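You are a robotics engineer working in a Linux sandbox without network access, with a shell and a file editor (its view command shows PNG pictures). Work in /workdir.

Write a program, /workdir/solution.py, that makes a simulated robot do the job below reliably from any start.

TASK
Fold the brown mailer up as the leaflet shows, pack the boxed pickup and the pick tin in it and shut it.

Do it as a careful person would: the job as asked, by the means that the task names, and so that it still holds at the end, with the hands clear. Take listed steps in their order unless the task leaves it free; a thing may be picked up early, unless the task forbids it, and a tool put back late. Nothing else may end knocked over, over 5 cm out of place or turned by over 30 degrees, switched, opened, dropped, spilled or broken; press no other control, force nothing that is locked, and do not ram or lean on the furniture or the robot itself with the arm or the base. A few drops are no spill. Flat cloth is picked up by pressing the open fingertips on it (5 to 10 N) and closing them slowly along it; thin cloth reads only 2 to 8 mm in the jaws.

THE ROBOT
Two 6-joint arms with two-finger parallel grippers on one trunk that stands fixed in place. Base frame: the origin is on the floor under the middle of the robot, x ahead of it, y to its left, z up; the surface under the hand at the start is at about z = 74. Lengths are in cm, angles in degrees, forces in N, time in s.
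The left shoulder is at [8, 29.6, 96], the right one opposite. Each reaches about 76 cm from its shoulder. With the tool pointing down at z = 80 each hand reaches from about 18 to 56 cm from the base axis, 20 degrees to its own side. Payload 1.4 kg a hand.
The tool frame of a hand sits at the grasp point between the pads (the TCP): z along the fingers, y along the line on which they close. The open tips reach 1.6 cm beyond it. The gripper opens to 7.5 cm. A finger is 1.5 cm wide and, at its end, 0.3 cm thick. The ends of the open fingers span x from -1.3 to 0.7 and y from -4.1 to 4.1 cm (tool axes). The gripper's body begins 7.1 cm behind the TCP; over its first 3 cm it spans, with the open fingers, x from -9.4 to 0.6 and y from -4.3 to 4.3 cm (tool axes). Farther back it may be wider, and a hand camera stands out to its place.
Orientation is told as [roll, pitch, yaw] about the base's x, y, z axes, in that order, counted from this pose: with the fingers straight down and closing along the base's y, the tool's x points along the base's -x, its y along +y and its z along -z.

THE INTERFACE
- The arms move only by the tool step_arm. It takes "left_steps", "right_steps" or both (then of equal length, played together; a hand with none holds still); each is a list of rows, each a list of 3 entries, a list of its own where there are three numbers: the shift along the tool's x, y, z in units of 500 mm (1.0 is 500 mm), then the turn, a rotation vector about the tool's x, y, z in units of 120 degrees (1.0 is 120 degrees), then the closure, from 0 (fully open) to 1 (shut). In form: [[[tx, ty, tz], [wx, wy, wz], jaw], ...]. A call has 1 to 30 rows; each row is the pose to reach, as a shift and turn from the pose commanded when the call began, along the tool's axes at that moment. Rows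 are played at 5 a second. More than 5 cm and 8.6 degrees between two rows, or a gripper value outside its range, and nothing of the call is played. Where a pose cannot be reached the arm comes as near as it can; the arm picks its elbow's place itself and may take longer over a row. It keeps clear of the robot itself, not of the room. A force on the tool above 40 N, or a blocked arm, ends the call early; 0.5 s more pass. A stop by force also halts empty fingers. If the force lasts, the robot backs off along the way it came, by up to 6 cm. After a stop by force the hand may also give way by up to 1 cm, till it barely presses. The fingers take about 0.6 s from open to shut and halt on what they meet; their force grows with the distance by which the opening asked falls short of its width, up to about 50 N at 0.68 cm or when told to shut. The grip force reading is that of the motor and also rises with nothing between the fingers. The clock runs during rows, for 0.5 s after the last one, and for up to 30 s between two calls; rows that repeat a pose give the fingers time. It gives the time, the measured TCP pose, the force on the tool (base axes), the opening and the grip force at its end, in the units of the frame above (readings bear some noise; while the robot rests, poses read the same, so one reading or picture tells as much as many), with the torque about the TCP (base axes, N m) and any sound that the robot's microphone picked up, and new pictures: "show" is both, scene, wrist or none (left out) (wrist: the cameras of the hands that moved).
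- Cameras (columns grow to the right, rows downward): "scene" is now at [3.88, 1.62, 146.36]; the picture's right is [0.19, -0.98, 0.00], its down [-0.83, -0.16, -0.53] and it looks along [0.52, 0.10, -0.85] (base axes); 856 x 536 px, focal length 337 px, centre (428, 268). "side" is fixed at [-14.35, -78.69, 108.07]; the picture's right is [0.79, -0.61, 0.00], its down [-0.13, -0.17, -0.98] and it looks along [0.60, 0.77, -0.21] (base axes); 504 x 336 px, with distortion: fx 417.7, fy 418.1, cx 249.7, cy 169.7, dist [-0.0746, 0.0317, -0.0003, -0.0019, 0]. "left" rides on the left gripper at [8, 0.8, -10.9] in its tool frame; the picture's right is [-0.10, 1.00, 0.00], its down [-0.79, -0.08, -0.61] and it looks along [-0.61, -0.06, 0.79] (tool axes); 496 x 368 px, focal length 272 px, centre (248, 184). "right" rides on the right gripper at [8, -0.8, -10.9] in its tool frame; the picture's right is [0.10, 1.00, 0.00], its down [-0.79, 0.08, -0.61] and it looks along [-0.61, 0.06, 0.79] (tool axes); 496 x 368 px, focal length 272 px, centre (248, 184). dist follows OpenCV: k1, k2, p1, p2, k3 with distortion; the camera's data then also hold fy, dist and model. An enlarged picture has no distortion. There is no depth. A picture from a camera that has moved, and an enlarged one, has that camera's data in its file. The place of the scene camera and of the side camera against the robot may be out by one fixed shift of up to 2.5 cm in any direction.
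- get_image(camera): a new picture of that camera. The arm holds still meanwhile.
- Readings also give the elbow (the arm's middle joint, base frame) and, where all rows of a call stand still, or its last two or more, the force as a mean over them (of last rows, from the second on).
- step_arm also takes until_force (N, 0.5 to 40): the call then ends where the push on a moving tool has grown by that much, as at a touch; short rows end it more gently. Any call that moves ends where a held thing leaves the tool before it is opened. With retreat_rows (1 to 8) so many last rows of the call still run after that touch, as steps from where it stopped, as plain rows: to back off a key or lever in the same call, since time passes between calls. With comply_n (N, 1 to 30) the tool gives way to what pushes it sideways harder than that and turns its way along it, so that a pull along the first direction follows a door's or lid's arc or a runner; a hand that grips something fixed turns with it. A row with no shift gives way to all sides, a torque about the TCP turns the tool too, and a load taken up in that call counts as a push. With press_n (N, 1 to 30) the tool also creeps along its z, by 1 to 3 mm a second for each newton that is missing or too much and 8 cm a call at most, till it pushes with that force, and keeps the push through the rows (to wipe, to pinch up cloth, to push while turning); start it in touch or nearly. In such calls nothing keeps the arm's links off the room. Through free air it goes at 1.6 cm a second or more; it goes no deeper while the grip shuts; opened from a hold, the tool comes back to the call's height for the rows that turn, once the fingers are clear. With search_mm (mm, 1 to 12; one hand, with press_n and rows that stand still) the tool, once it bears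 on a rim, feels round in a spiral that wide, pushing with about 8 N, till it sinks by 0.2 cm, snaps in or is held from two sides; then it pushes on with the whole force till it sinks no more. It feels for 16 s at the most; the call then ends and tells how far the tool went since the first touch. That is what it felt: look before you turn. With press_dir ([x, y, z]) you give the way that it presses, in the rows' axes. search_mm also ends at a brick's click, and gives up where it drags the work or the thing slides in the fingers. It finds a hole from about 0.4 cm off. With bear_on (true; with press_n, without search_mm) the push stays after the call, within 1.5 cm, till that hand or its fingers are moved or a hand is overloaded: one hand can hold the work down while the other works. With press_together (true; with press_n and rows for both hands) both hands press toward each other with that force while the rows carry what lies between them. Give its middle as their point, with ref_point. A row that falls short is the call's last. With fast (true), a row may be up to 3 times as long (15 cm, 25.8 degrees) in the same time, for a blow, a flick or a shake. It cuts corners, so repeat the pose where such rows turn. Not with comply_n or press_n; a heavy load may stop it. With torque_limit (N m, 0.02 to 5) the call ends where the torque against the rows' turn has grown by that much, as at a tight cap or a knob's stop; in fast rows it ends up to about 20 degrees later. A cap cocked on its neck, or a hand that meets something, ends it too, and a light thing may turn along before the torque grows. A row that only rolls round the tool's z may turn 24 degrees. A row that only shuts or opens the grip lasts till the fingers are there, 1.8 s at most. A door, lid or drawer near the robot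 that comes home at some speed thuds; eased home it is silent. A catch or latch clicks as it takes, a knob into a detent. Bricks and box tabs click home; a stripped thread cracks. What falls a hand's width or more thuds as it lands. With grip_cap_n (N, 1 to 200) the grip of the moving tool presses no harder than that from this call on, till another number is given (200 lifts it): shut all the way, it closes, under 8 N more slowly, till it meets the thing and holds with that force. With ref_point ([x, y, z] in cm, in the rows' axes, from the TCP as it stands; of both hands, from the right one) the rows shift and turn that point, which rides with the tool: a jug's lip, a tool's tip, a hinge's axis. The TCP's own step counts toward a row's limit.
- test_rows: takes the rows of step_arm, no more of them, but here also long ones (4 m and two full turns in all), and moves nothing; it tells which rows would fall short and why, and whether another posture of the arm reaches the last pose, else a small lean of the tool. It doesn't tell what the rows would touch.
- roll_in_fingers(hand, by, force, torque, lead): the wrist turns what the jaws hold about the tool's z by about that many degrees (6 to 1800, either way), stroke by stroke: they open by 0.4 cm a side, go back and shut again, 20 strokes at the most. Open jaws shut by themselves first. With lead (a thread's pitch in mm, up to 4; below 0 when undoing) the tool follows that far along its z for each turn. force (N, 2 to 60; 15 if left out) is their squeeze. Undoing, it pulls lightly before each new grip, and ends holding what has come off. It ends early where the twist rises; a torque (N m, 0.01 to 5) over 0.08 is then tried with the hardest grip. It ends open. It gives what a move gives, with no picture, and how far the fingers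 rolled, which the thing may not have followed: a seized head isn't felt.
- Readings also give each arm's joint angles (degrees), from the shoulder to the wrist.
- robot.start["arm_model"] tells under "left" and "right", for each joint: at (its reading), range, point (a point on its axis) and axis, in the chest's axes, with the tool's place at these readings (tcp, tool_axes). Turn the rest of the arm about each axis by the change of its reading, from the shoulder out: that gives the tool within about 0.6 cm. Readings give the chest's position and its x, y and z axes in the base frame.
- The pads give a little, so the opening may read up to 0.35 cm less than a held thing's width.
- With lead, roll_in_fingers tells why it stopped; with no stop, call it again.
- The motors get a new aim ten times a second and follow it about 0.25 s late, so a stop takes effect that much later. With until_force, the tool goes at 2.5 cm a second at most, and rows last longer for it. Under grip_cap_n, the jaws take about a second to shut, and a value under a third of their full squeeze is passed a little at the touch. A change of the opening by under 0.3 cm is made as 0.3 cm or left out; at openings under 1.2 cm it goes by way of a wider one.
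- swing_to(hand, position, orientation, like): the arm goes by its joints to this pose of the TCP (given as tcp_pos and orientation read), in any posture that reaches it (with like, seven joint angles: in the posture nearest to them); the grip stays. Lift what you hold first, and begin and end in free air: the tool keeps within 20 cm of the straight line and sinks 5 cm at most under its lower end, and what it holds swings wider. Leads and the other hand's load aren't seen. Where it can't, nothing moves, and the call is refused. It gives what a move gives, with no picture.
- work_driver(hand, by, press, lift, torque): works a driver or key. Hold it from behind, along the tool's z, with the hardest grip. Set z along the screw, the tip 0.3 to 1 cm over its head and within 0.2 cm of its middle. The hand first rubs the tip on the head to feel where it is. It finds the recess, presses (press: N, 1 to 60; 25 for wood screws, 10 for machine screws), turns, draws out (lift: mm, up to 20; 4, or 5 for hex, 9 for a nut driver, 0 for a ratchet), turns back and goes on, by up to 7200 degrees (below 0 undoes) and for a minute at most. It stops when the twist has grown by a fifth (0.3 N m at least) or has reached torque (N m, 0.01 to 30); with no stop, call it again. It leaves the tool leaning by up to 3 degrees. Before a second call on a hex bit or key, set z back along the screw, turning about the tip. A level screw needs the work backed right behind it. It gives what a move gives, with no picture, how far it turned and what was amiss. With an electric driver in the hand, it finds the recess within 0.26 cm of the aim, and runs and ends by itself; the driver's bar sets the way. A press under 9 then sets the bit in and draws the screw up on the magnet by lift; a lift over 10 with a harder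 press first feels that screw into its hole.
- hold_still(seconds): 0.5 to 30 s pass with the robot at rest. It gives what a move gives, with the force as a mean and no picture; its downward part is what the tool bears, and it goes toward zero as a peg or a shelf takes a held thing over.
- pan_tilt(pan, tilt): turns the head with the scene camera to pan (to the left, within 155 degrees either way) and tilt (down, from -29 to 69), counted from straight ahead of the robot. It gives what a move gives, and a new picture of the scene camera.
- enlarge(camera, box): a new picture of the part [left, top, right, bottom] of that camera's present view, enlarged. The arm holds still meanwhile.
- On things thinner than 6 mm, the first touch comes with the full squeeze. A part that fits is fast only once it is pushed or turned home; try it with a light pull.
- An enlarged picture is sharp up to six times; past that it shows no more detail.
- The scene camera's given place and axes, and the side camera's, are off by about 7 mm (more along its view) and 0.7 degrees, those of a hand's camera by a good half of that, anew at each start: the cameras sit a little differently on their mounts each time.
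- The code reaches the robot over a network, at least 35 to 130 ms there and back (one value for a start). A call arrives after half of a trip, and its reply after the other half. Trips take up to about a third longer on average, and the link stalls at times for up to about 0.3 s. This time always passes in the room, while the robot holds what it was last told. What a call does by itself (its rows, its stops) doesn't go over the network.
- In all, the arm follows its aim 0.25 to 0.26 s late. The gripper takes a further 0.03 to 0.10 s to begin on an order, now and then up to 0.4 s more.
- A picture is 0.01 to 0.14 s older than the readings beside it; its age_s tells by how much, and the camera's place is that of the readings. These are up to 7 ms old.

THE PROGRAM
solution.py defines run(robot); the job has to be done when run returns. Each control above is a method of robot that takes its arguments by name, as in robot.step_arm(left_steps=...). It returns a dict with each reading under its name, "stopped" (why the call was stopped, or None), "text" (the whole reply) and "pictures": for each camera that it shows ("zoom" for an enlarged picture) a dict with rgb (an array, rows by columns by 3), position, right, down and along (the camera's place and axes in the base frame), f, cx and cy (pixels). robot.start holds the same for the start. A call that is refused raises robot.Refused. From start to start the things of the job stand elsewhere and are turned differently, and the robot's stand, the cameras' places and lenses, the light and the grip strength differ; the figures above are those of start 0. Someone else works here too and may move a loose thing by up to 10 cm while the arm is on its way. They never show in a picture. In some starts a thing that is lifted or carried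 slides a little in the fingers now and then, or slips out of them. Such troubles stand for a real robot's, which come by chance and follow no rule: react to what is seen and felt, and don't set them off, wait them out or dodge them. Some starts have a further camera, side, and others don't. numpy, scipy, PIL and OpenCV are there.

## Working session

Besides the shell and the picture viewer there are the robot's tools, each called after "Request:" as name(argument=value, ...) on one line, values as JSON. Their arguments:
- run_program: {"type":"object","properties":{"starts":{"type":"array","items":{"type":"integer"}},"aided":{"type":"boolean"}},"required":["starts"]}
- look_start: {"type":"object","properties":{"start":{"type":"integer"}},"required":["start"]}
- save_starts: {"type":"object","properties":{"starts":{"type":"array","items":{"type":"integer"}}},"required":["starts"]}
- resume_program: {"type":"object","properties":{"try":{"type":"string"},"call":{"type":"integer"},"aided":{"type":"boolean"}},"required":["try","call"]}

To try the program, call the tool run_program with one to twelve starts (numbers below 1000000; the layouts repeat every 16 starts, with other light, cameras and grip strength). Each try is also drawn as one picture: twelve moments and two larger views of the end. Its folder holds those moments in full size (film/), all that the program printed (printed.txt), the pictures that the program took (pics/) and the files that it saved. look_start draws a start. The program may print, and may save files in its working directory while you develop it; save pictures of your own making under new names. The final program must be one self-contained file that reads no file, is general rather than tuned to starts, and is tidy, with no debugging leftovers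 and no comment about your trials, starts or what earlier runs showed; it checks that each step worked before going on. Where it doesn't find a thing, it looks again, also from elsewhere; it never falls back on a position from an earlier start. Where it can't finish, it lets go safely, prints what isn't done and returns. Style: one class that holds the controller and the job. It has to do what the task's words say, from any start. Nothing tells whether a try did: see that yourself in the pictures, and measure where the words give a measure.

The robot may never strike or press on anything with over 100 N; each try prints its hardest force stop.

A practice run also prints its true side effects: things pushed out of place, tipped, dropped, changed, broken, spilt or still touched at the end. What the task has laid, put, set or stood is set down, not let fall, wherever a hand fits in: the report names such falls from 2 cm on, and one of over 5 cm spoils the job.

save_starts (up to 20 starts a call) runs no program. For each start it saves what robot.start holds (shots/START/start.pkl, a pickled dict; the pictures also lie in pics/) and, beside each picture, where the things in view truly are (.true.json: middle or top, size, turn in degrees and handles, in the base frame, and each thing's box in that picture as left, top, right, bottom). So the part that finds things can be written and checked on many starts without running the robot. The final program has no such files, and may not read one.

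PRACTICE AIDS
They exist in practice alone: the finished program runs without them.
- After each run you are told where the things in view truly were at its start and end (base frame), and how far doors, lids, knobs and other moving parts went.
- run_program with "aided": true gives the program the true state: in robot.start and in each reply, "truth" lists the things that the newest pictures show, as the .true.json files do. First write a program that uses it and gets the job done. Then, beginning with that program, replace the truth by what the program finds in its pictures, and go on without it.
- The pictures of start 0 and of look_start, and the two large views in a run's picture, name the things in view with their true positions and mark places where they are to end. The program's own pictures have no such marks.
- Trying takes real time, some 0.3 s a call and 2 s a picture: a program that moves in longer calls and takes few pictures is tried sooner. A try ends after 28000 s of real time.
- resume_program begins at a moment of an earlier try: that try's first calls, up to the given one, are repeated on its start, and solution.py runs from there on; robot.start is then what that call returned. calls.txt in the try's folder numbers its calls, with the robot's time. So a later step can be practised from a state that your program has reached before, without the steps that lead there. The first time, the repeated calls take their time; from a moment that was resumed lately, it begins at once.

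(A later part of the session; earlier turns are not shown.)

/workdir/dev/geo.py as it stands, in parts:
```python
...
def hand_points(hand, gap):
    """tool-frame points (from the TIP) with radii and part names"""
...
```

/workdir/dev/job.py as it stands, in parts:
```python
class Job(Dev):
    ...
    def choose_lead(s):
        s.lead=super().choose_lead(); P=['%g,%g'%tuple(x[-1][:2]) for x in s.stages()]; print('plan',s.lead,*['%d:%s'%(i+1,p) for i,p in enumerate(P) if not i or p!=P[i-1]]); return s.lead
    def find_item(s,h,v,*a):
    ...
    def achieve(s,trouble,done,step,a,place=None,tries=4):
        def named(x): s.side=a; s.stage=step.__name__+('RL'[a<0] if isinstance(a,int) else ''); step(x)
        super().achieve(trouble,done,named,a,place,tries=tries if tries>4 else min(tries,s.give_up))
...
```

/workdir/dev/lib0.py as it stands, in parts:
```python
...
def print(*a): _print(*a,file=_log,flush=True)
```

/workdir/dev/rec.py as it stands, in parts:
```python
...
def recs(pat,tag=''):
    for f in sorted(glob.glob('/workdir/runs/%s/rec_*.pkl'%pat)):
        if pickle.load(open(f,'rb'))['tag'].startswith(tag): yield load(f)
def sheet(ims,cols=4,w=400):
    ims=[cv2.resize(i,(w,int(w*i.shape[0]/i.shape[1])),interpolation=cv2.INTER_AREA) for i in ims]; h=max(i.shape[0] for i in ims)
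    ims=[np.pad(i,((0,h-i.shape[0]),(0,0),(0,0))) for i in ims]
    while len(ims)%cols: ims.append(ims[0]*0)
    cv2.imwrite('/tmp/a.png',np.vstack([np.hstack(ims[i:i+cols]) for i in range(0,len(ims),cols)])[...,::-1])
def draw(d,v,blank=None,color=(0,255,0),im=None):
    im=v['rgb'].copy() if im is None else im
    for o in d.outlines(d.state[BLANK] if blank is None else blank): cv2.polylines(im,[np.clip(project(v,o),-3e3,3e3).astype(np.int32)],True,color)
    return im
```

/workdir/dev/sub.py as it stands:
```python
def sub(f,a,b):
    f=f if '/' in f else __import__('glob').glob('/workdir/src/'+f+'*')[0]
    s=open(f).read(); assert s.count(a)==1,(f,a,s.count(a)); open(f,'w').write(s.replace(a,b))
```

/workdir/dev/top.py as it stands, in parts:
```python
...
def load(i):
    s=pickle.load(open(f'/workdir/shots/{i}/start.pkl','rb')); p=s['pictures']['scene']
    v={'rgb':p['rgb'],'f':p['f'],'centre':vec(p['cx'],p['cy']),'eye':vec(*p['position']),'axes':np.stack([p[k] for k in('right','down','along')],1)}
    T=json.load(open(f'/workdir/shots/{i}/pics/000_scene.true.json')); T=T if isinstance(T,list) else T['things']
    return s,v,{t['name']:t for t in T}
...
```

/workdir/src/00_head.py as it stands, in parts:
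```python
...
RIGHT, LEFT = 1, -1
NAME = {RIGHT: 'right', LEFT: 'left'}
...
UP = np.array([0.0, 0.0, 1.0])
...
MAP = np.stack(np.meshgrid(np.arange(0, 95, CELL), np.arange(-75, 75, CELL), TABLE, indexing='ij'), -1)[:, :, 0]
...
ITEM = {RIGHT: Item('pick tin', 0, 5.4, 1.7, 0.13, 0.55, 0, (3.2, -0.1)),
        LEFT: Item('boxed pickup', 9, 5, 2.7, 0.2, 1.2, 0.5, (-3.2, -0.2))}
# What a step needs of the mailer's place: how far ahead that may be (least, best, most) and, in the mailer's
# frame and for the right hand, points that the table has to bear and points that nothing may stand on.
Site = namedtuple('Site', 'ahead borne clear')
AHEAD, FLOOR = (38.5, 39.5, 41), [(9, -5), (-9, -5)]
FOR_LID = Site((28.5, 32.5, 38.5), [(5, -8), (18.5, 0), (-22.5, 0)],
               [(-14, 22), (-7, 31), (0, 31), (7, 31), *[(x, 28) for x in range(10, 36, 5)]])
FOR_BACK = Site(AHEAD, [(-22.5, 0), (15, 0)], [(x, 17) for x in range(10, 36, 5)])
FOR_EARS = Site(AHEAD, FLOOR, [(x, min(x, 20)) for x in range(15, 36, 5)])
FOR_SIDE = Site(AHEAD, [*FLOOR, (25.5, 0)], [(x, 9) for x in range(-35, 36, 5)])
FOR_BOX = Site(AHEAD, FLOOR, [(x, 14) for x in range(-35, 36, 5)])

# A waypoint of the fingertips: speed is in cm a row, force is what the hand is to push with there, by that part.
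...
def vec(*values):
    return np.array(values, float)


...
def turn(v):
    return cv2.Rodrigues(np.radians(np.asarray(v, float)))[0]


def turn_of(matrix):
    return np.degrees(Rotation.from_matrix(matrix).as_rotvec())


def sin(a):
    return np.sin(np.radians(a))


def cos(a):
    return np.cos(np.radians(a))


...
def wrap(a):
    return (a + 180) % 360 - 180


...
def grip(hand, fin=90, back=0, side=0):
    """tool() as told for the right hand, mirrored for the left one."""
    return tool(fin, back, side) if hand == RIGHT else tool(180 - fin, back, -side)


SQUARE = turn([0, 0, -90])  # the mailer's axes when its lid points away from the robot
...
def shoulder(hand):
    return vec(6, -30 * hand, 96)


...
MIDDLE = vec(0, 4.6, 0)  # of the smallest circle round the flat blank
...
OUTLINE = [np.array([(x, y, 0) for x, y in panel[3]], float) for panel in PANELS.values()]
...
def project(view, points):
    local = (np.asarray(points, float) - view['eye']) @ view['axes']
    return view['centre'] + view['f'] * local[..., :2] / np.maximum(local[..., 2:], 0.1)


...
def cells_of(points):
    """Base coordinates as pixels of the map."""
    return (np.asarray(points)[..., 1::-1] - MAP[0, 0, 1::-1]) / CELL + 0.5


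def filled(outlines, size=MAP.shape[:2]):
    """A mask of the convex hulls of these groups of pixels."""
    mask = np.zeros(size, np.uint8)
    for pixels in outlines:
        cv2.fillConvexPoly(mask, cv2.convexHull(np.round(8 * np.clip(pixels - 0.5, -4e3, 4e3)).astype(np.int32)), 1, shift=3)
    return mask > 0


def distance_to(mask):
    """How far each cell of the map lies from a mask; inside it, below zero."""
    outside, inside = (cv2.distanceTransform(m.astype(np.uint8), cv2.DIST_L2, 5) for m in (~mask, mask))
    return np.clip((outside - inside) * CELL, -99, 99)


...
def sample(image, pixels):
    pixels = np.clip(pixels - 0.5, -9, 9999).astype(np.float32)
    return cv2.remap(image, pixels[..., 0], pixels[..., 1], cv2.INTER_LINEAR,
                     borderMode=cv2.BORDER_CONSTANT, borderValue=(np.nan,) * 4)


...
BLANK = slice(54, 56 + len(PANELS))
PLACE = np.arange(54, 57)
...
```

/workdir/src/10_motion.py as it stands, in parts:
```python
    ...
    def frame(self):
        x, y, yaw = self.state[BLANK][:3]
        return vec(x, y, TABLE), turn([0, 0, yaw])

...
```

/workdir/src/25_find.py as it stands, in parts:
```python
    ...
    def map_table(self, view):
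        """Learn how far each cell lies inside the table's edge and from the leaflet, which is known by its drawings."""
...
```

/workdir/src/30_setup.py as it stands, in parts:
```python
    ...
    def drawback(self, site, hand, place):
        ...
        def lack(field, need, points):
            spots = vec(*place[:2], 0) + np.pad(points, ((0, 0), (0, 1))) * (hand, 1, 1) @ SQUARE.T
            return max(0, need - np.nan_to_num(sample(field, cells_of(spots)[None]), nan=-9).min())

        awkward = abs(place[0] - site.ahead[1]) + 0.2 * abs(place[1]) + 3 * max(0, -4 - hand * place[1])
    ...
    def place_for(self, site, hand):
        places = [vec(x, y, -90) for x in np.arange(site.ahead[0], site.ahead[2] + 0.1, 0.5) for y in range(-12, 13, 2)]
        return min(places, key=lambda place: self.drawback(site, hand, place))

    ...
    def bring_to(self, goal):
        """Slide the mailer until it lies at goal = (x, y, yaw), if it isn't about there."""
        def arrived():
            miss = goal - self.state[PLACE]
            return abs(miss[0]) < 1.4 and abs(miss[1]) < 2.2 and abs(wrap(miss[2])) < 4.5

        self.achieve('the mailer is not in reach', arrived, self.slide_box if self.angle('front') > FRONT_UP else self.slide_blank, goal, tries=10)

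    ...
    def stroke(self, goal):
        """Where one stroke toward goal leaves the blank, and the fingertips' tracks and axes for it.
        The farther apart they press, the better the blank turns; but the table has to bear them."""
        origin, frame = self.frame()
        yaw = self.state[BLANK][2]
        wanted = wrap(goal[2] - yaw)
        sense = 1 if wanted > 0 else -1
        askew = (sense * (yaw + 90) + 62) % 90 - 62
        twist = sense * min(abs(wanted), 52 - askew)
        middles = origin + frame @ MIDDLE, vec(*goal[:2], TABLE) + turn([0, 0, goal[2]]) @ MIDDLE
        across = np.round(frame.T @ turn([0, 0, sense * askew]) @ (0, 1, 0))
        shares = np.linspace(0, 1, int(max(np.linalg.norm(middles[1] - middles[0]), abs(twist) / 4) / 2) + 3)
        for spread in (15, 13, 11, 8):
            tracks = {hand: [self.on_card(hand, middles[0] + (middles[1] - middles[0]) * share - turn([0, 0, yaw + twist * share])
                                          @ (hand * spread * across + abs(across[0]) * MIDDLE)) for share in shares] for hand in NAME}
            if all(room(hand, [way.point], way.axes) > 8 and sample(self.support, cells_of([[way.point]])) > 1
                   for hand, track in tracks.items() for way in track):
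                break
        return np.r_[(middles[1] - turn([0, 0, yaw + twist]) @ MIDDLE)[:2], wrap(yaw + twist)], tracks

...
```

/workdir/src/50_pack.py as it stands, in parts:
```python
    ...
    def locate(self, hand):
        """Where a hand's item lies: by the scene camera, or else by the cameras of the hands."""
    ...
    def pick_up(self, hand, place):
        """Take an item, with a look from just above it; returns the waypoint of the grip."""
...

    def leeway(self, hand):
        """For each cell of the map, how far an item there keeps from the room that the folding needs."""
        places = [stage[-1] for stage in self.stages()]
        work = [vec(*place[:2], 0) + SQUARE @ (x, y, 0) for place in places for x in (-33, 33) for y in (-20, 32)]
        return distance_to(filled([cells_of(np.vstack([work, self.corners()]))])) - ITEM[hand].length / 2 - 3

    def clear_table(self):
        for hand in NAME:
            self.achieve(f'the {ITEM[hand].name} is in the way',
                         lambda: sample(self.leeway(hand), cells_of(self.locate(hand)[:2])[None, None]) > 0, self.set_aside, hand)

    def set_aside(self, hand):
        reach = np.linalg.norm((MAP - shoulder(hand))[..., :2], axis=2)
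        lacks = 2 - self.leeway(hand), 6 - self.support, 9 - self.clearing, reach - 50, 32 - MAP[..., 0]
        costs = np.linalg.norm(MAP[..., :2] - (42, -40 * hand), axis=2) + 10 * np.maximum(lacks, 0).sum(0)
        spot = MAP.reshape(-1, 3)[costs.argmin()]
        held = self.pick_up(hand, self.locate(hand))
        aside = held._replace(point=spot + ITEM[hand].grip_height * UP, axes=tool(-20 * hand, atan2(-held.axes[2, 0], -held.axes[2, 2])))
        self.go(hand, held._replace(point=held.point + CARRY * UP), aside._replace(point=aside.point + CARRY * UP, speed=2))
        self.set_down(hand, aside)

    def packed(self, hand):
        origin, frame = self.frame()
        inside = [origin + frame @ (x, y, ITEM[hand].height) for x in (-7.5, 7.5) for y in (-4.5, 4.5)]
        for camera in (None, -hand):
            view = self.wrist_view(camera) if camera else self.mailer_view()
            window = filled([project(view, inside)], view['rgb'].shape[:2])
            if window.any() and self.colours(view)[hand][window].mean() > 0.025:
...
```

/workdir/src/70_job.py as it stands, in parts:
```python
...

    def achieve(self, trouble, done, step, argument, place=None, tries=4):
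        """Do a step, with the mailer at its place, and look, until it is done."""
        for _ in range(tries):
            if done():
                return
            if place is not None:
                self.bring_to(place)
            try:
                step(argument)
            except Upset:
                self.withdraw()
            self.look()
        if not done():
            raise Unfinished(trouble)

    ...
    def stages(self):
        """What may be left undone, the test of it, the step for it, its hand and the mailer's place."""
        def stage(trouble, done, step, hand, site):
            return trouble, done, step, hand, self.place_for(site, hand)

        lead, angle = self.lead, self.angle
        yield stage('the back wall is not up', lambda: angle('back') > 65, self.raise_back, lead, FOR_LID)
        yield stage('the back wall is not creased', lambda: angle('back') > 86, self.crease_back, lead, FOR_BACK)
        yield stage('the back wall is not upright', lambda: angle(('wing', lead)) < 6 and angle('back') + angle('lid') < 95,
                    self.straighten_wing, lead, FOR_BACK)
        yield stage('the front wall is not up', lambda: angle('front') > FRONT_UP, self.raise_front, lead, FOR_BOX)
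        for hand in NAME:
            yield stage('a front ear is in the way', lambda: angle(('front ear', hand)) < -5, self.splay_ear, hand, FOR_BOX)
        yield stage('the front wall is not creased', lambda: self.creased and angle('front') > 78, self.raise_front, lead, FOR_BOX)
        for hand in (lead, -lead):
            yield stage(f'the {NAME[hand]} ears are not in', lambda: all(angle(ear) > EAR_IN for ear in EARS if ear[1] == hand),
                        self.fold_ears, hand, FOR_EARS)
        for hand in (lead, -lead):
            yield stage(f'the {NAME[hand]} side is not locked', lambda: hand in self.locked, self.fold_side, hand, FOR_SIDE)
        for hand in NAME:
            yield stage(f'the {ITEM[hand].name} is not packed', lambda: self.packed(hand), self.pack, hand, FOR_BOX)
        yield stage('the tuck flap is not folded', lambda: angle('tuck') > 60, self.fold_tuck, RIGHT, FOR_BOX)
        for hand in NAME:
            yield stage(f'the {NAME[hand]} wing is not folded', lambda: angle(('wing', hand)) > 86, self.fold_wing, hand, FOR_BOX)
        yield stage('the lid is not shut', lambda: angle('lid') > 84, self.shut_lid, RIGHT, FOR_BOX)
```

```bash
cd /workdir; cat > /tmp/s1.py <<'E'
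exec(open('/workdir/dev/rec.py').read())
d,r=next(recs('105_start1','survey')); v=r['views'][0]
d.read_pose=lambda h:(vec(32,-46*h,102),SQUARE@grip(h,70,30,0)); d.reading={NAME[h]+'_elbow':(5,-33*h,122) for h in NAME}
d.map_table(v); d.lead=d.choose_lead(); im=draw(d,v)
for p in MAP[(np.abs(d.clearing)<.3)]: cv2.circle(im,project(v,p).astype(int).tolist(),1,(255,0,0))
for p in MAP[(np.abs(d.support)<.4)]: cv2.circle(im,project(v,p).astype(int).tolist(),1,(0,0,255))
hand=LEFT
for p in MAP[(np.abs(d.leeway(hand))<.3)]: cv2.circle(im,project(v,p).astype(int).tolist(),1,(255,255,0))
reach = np.linalg.norm((MAP - shoulder(hand))[..., :2], axis=2)
lacks = 2 - d.leeway(hand), 6 - d.support, 9 - d.clearing, reach - 50, 32 - MAP[..., 0]
costs = np.linalg.norm(MAP[..., :2] - (42, -40 * hand), axis=2) + 10 * np.maximum(lacks, 0).sum(0)
i=costs.argmin(); spot = MAP.reshape(-1, 3)[i]; print(spot,[l.ravel()[i] for l in lacks], r['T']['boxed pickup']['centre'])
cv2.circle(im,project(v,spot).astype(int).tolist(),5,(255,0,255),2)
sheet([im],1,1000)
E
python3 /tmp/s1.py
```

```text
[54.5 42.5 74. ] [np.float32(0.0), np.float32(11.0), np.float32(-48.358143), np.float64(0.08492787256461298), np.float64(-22.5)] [60.8, 30.8, 75.3]
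```

View /tmp/a.png

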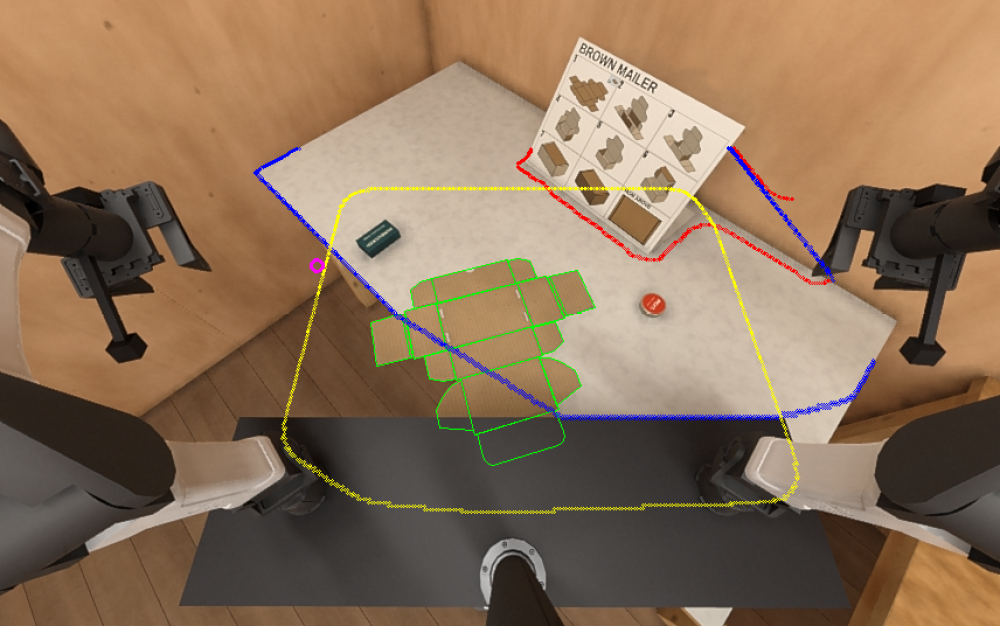

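```bash
cd /workdir; cat dev/geo.py | head -60; cat dev/sub.py; ls shots | head -30; python3 - <<'E'
import json,glob
for n in range(16):
    f=glob.glob('/workdir/shots/%d/pics/*scene*.true.json'%n)
    if not f: continue
    T=json.load(open(f[0])); T=T if isinstance(T,list) else T.get('things',T)
    print(n,[(t['name'][:6],t.get('centre') or t.get('middle'),t.get('yaw')) for t in T if t['name'] in('boxed pickup','pick tin')])
E
```

```text
exec(open('/workdir/src/00_head.py').read())
from scipy.spatial import cKDTree
np.set_printoptions(precision=1, suppress=True, linewidth=170)
def short(n): return n if isinstance(n, str) else 'RL'[n[1] < 0] + ''.join(w[0] for w in n[0].split())
def hand_points(hand, gap):
    """tool-frame points (from the TIP) with radii and part names"""
    P=[]
    for h in np.arange(0,8.8,.5):
        lo=np.interp(h,(0,1,3,5,6.5,8.7),(-.5,-1.4,-3.5,-6.5,-10,-9.4)); t=np.interp(h,(0,7.5),(.3,2.3))
        for x in np.linspace(lo,.7,int((.7-lo)/.6)+2):
            for s in (1,-1):
                for y in (gap/2,min(gap/2+t,4.3)): P.append((x-.1,s*y,-h,0,0 if h<1.6 else 1))
    for h in (8.7,9.7,10.7,11.7):
        for x in np.linspace(-9.4,.6,11):
            for y in np.linspace(-4.3,4.3,9): P.append((x,y,-h,0,2))
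    for h in np.arange(13,19,1.5): P.append((-4.34,0,-h,3.6,3))
    for s in np.linspace(0,1,6): P.append((-1+9*s,-.8*hand*s,-15+2.5*s,.6,4))
    P.append((8,-.8*hand,-12.5,2.1,4))
    return np.array(P)
PART=['tip','finger','body','wrist','camera','arm']
def world(hand, place, point, axes, gap):
    o,F=vec(place[0],place[1],TABLE),turn([0,0,place[2]]); tip=o+F@point; A=F@axes
    H=hand_points(hand,gap); pts=tip+H[:,:3]@A.T; q,slack=joints_of(hand,tip-A@TIP,A)
    d=vec(cos(q[0]),sin(q[0]),0); L=lambda a:d*sin(a)+UP*cos(a)
    e=shoulder(hand)+2*d+UPPER_ARM*L(q[1]); w=e+FOREARM*L(q[2]); w2=w+WRIST_LINK*L(q[3])
    arm=np.vstack([np.linspace(e,w,9),np.linspace(w,w2,3),[w2+k*L(q[3]-90) for k in (3,6)]])
    return np.vstack([pts,arm]),np.r_[H[:,3],[3.6]*14],np.r_[H[:,4],[5]*14].astype(int),q,slack
def blank_of(place, angles):
    b=np.r_[place,np.zeros(len(PANELS)-1)]
    for n,a in angles.items(): b[2+INDEX[n]]=a
    return b
def place_of(panel, angles):
    t,s=shape_of(blank_of((0,0,0),angles)); return t[INDEX[panel]],s[INDEX[panel]]-TABLE*UP
def riding(panel,point,axes,angles):
    t,s=place_of(panel,angles); return t@point+s,t@axes
def panel_dist(i,shape,pts):
    l=(pts-shape[1][i])@shape[0][i]; c=OUTLINE[i][:,:2]; a=np.roll(c,-1,0)-c
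    rel=l[:,None,:2]-c; cr=a[:,0]*rel[...,1]-a[:,1]*rel[...,0]; ins=(cr>0).all(1)|(cr<0).all(1)
    t=np.clip((rel*a).sum(2)/(a*a).sum(1),0,1); dd=np.linalg.norm(rel-t[...,None]*a,axis=2).min(1)
    return np.hypot(np.where(ins,0,dd),l[:,2])-.15
def check(place, angles, hands, skip=(), lim=1.5):
    """hands: {hand:(point,axes,gap)}; returns list of (clearance, what) under lim"""
    out=[]; shape=shape_of(blank_of(place,angles)); W={h:world(h,place,*v) for h,v in hands.items()}
    for h,(p,r,part,q,slack) in W.items():
        n='RL'[h<0]
        out.append((slack/5,n+':ik%s'%q.round().astype(int)))
        m=part>1; d=p[m,2]-TABLE-r[m]; out.append((d.min()-.5,n+':table/'+PART[part[m][d.argmin()]]))
        e=np.maximum(np.c_[p[:,0]-16,np.abs(p[:,1])-39,p[:,2]-90],0); d=np.linalg.norm(e,axis=1)-r; out.append((d.min(),n+':deck/'+PART[part[d.argmin()]]))
        for i,name in enumerate(PANELS):
            if (h,name) in skip: m=part>1
            else: m=part>=0
            if abs(shape[0][i][2,2]-1)<1e-3 and shape[1][i][2]<TABLE+.2: continue
            d=panel_dist(i,shape,p[m])-r[m]; out.append((d.min(),n+':'+short(name)+'/'+PART[part[m][d.argmin()]]))
    if len(W)==2:
        a,b=W[RIGHT],W[LEFT]; d=np.linalg.norm(a[0][:,None]-b[0],axis=2)-a[1][:,None]-b[1]; i,j=np.unravel_index(d.argmin(),d.shape)
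        out.append((d.min()-1,'hands:'+PART[a[2][i]]+'/'+PART[b[2][j]]))
    return sorted(o for o in out if o[0]<lim)
def show(o): return ' '.join('%s=%.1f'%(w,c) for c,w in o)
def best(place, cases, hand, options, other=None, skip=(), top=4, gap=0):
    """cases: [(point, angles)]; options: (fin,back,side) list"""
def sub(f,a,b):
    f=f if '/' in f else __import__('glob').glob('/workdir/src/'+f+'*')[0]
    s=open(f).read(); assert s.count(a)==1,(f,a,s.count(a)); open(f,'w').write(s.replace(a,b))
0
1
10
11
12
13
14
15
2
3
4
5
6
7
8
9
0 [('boxed ', [33.7, 43.6, 75.3], 75.0), ('pick t', [49.4, -27.7, 74.8], 23.0)]
1 [('boxed ', [60.8, 30.8, 75.3], 137.0), ('pick t', [42.8, -31.2, 74.8], 137.0)]
2 [('boxed ', [45.0, 36.7, 75.3], -80.0), ('pick t', [34.5, -25.9, 74.8], -159.0)]
3 [('boxed ', [34.7, 31.3, 75.3], 119.0), ('pick t', [52.1, -25.8, 74.8], -124.0)]
4 [('boxed ', [36.8, 29.0, 75.3], 112.0), ('pick t', [49.5, -46.8, 74.8], -29.0)]
5 [('boxed ', [37.8, 30.5, 75.3], 118.0), ('pick t', [44.9, -31.8, 74.8], 54.0)]
6 [('boxed ', [59.0, 22.6, 75.3], -107.0), ('pick t', [31.5, -38.5, 74.8], -53.0)]
7 [('boxed ', [43.0, 15.1, 75.3], 26.0), ('pick t', [44.8, -45.2, 74.8], -157.0)]
8 [('boxed ', [48.4, 48.4, 75.3], -43.0), ('pick t', [40.9, -35.8, 74.8], 62.0)]
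9 [('boxed ', [43.9, 52.4, 75.3], 163.0), ('pick t', [44.2, -19.2, 74.8], 30.0)]
10 [('boxed ', [51.4, 21.4, 75.3], 15.0), ('pick t', [37.5, -33.5, 74.8], -140.0)]
11 [('boxed ', [41.8, 38.5, 75.3], 90.0), ('pick t', [38.2, -36.5, 74.8], -82.0)]
12 [('boxed ', [36.3, 35.6, 75.3], -163.0), ('pick t', [29.1, -40.1, 74.8], -50.0)]
13 [('boxed ', [46.8, 24.4, 75.3], -12.0), ('pick t', [36.5, -35.6, 74.8], 139.0)]
14 [('boxed ', [41.5, 41.3, 75.3], 51.0), ('pick t', [48.2, -34.8, 74.8], 138.0)]
15 [('boxed ', [54.3, 31.9, 75.3], -128.0), ('pick t', [38.4, -35.0, 74.8], 35.0)]
```

```bash
cd /workdir; cat > dev/low.py <<'E'
exec(open('/workdir/dev/rec.py').read())
g={}; exec(open('/workdir/dev/geo.py').read(),g); hand_points=g['hand_points']
class D(MailerJob):
    def __init__(s):
        s.state=np.zeros(BLANK.stop); s.doubt=np.eye(BLANK.stop); s.unsure=set(); s.locked=set(); s.creased=set(); s.gap={1:0,-1:0}; s.clicks=0; s.pts=[]; s.at_={}
    def move(s,paths,**k):
        o,F=s.frame()
        for h,ws in paths.items():
            for w in ws:
                p0=s.at_.get(h,w)
                for t in (.33,.66,1):
                    A=p0.axes@turn(turn_of(p0.axes.T@w.axes)*t); H=hand_points(h,w.gap); P=(p0.point+(w.point-p0.point)*t+H[:,:3]@A.T-o)@F
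                    m=P[:,2]-H[:,3]<3.5
                    for a in range(0,360,90): s.pts+=list(P[m,:2]+H[m,3:4]*(cos(a),sin(a))*.7)
                s.at_[h]=w; s.gap[h]=w.gap
    def tip(s,h):
        o,F=s.frame(); return (s.at_[h].point-o)@F,F.T@s.at_[h].axes
    def force(s,h): return 15
    def width(s,h): return 0
    def glance(s): pass
    def wait(s,t): pass
    def raised(s,h,p,a): return 12
    def square_wall(s,*a): pass
d=D(); d.state[PLACE]=32.5,0,-90
for n in ('raise_back','crease_back','straighten_wing','raise_front','splay_ear','raise_front','fold_ears','fold_side'):
    d.pts=[]; d.at_={}; getattr(d,n)(1); d.state[PLACE]=39.5,0,-90
    P=np.array(d.pts,np.float32); print(n,cv2.approxPolyDP(cv2.convexHull(P),1,True)[:,0].round().astype(int).tolist())
E
python3 dev/low.py
```

```text
raise_back [[32, 20], [26, 26], [17, 27], [-1, 20], [-34, 1], [-21, -4], [6, -8], [24, 8]]
crease_back [[7, 1], [-21, 4], [-32, 2], [-34, 1], [-21, -4], [6, -1]]
straighten_wing [[-18, -4], [-18, 4], [-32, 2], [-34, 1], [-21, -4]]
raise_front [[4, -15], [-2, 3], [-17, 4], [-18, 3], [1, -14]]
splay_ear [[-6, 0], [-6, -2], [14, -10], [13, -5]]
raise_front [[3, -14], [3, 0], [-5, 4], [-17, 4], [-18, 3]]
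fold_ears [[26, 19], [21, 20], [-6, 0], [-6, -2], [10, -13], [16, -14], [20, -10], [25, 5]]
fold_side [[32, 3], [27, 6], [-6, 0], [-6, -4], [32, -1]]
```

```bash
cd /workdir; python3 - <<'E'
exec(open('dev/sub.py').read())
sub('00','''# frame and for the right hand, points that the table has to bear and points that nothing may stand on.
Site = namedtuple('Site', 'ahead borne clear')
AHEAD, FLOOR = (38.5, 39.5, 41), [(9, -5), (-9, -5)]
FOR_LID = Site((28.5, 32.5, 38.5), [(5, -8), (18.5, 0), (-22.5, 0)],
               [(-14, 22), (-7, 31), (0, 31), (7, 31), *[(x, 28) for x in range(10, 36, 5)]])
FOR_BACK = Site(AHEAD, [(-22.5, 0), (15, 0)], [(x, 17) for x in range(10, 36, 5)])
FOR_EARS = Site(AHEAD, FLOOR, [(x, min(x, 20)) for x in range(15, 36, 5)])
FOR_SIDE = Site(AHEAD, [*FLOOR, (25.5, 0)], [(x, 9) for x in range(-35, 36, 5)])
FOR_BOX = Site(AHEAD, FLOOR, [(x, 14) for x in range(-35, 36, 5)])
''','''# frame and for the right hand, points that the table has to bear, points that nothing tall may stand on,
# and how far out the hands come as low as the items.
Site = namedtuple('Site', 'ahead borne clear low')
AHEAD, FLOOR = (38.5, 39.5, 41), [(9, -5), (-9, -5)]
FOR_LID = Site((28.5, 32.5, 38.5), [(5, -8), (18.5, 0), (-22.5, 0)],
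               [(-14, 22), (-7, 31), (0, 31), (7, 31), *[(x, 28) for x in range(10, 36, 5)]], [(32, 20), (26, 27), (-34, 1)])
FOR_BACK = Site(AHEAD, [(-22.5, 0), (15, 0)], [(x, 17) for x in range(10, 36, 5)], [(-34, -1), (-34, 3)])
FOR_EARS = Site(AHEAD, FLOOR, [(x, min(x, 20)) for x in range(15, 36, 5)], [(26, 20), (21, -12)])
FOR_SIDE = Site(AHEAD, [*FLOOR, (25.5, 0)], [(x, 9) for x in range(-35, 36, 5)], [(33, -2), (33, 5)])
FOR_BOX = Site(AHEAD, FLOOR, [(x, 14) for x in range(-35, 36, 5)], [(0, -15)])
''')
sub('00','''def filled(outlines''','''def value_at(field, points):
    """A map's values at points; off the map, a low one."""
    return np.nan_to_num(sample(field, cells_of(np.atleast_2d(points))[None])[0], nan=-9)


def laid_out(points, hand, place):
    """Points that are told as for a Site, in base coordinates."""
    return place[:2] + np.multiply(points, (hand, 1)) @ SQUARE[:2, :2].T


def filled(outlines''')
sub('30','''            spots = vec(*place[:2], 0) + np.pad(points, ((0, 0), (0, 1))) * (hand, 1, 1) @ SQUARE.T
            return max(0, need - np.nan_to_num(sample(field, cells_of(spots)[None]), nan=-9).min())
''','''            return max(0, need - value_at(field, laid_out(points, hand, place)).min())
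''')
sub('30',"sample(self.support, cells_of([[way.point]])) > 1","value_at(self.support, way.point) > 1")
s=open('src/50_pack.py').read()
a=s.index('    def leeway('); b=s.index('        held = self.pick_up(hand, self.locate(hand))\n        aside')
s=s[:a]+'''    def leeway(self, hand):
        """For each cell of the map, how far an item there keeps from the sliding card and the working hands."""
        (origin, frame), yaw, card = self.frame(), self.state[PLACE][2], np.vstack(OUTLINE)
        middles = origin + frame @ MIDDLE, vec(*self.place_for(FOR_LID, self.lead)[:2], 0) + SQUARE @ MIDDLE
        zones = [np.vstack([middle + (card - MIDDLE) @ turn(UP * (yaw + twist)).T
                            for middle in middles for twist in np.linspace(0, wrap(-90 - yaw), 9)])]
        zones += [laid_out([*site.low, *card[:, :2]], worker, self.place_for(site, worker)) for *_, worker, site in self.stages()]
        return distance_to(filled(map(cells_of, zones))) - np.hypot(ITEM[hand].length, ITEM[hand].width) / 2 - 3

    def spot_aside(self, hand):
        """The best place for an item to wait, well on the table and in its hand's reach."""
        reach = np.linalg.norm((MAP - shoulder(hand))[..., :2], axis=2)
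        safe = (self.support > 6) & (self.clearing > 9) & (reach < 55) & (MAP[..., 0] > 30)
        costs = np.linalg.norm(MAP[..., :2] - (42, -40 * hand), axis=2) + 10 * np.maximum(3 - self.leeway(hand), 0)
        return MAP[safe][costs[safe].argmin()] if safe.any() else None

    def out_of_the_way(self, hand):
        spot, leeway = self.spot_aside(hand), self.leeway(hand)
        return spot is None or value_at(leeway, self.locate(hand)) > min(0, value_at(leeway, spot) - 2)

    def clear_table(self):
        for hand in NAME:
            self.achieve(f'the {ITEM[hand].name} is in the way', lambda: self.out_of_the_way(hand), self.set_aside, hand)

    def set_aside(self, hand):
        spot = self.spot_aside(hand)
'''+s[b:]
open('src/50_pack.py','w').write(s)
s=open('src/70_job.py').read()
s=s.replace('''        """What may be left undone, the test of it, the step for it, its hand and the mailer's place."""
        def stage(trouble, done, step, hand, site):
            return trouble, done, step, hand, self.place_for(site, hand)

''','''        """What may be left undone, the test of it, the step for it, its hand and the site that it needs."""
''')
import re
s=re.sub(r'yield stage\(','yield (',s)
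s=s.replace('argument, place=None','argument, site=None').replace('''            if place is not None:
                self.bring_to(place)''','''            if site:
                self.bring_to(self.place_for(site, argument))''').replace('with the mailer at its place','with the mailer where that needs it')
open('src/70_job.py','w').write(s)
sub('dev/job.py',"P=['%g,%g'%tuple(x[-1][:2]) for x in s.stages()]","P=['%g,%g'%tuple(s.place_for(x[-1],x[-2])[:2]) for x in s.stages()]")
E
cat > /tmp/t.py <<'E'
exec(open('/workdir/dev/rec.py').read())
seen=set(); ims=[]
for f in sorted(glob.glob('/workdir/runs/*/rec_01.pkl'))[::-1]:
    run=f.split('/')[-2]; n=int(run.split('start')[1])%16
    if n in seen: continue
    d,r=load(f)
    if r['tag']!='survey': continue
    seen.add(n); v=r['views'][0]
    d.read_pose=lambda h:(vec(32,-46*h,102),SQUARE@grip(h,70,30,0)); d.reading={NAME[h]+'_elbow':(5,-33*h,122) for h in NAME}
    d.map_table(v); d.lead=d.choose_lead(); S=list(d.stages()); P=['%g,%g'%tuple(d.place_for(x[-1],x[-2])[:2]) for x in S]
    t=time.time(); L={h:d.leeway(h) for h in NAME}; t=time.time()-t
    print(n,d.lead,*['%d:%s'%(i+1,p) for i,p in enumerate(P) if not i or p!=P[i-1]],'|',*['%.0f->%s %.0f'%(value_at(L[h],r['T'][ITEM[h].name]['centre'])[0],d.spot_aside(h)[:2],value_at(L[h],d.spot_aside(h))[0]) for h in NAME],'%.1fs'%t)
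E
python3 /tmp/t.py
```

```text
7 -1 1:29,4 2:39.5,0 4:38.5,0 8:39.5,0 9:38.5,12 10:39.5,0 12:38.5,0 | 6->[ 43.5 -42.5] 3 -27->[42. 47.] 3 0.2s
6 1 1:32.5,0 2:39.5,0 | 1->[ 42. -42.] 3 -10->[43.5 45. ] 3 0.2s
12 1 1:29.5,0 2:39.5,0 | 5->[ 42. -42.] 3 -5->[43.5 45. ] 3 0.2s
1 -1 1:33,-12 2:39.5,0 9:38.5,-2 10:39.5,-10 11:39.5,0 | -12->[ 47.5 -45.5] 3 -3->[60.5 33. ] -1 0.2s
8 1 1:32.5,0 2:39.5,0 | -3->[ 42. -42.] 3 7->[43.5 45. ] 3 0.2s
3 1 1:32.5,-2 2:39.5,0 9:38.5,0 10:39.5,0 | -12->[ 42. -42.] 3 -8->[43.5 45. ] 3 0.2s
0 1 1:36,0 2:39.5,0 | -8->[ 42. -42.] 3 2->[43.5 45. ] 3 0.1s
5 -1 1:38,0 2:39.5,0 | -7->[ 43.5 -42.5] 3 -10->[42.  44.5] 3 0.1s
4 1 1:32.5,0 2:39.5,0 | -2->[ 47.  -54.5] 3 -11->[43.5 45. ] 3 0.1s
2 1 1:32.5,0 2:39.5,0 | -6->[ 42. -42.] 3 -4->[43.5 45. ] 3 0.1s
13 1 1:32.5,0 2:39.5,0 | -3->[ 42. -42.] 3 -13->[43.5 45. ] 3 0.1s
```

```bash
cd /workdir; python3 - <<'E'
exec(open('dev/sub.py').read())
sub('50',"value_at(leeway, spot) - 2)","value_at(leeway, spot) - 3)")
E
dev/mk full
```

```text
(no output)
```

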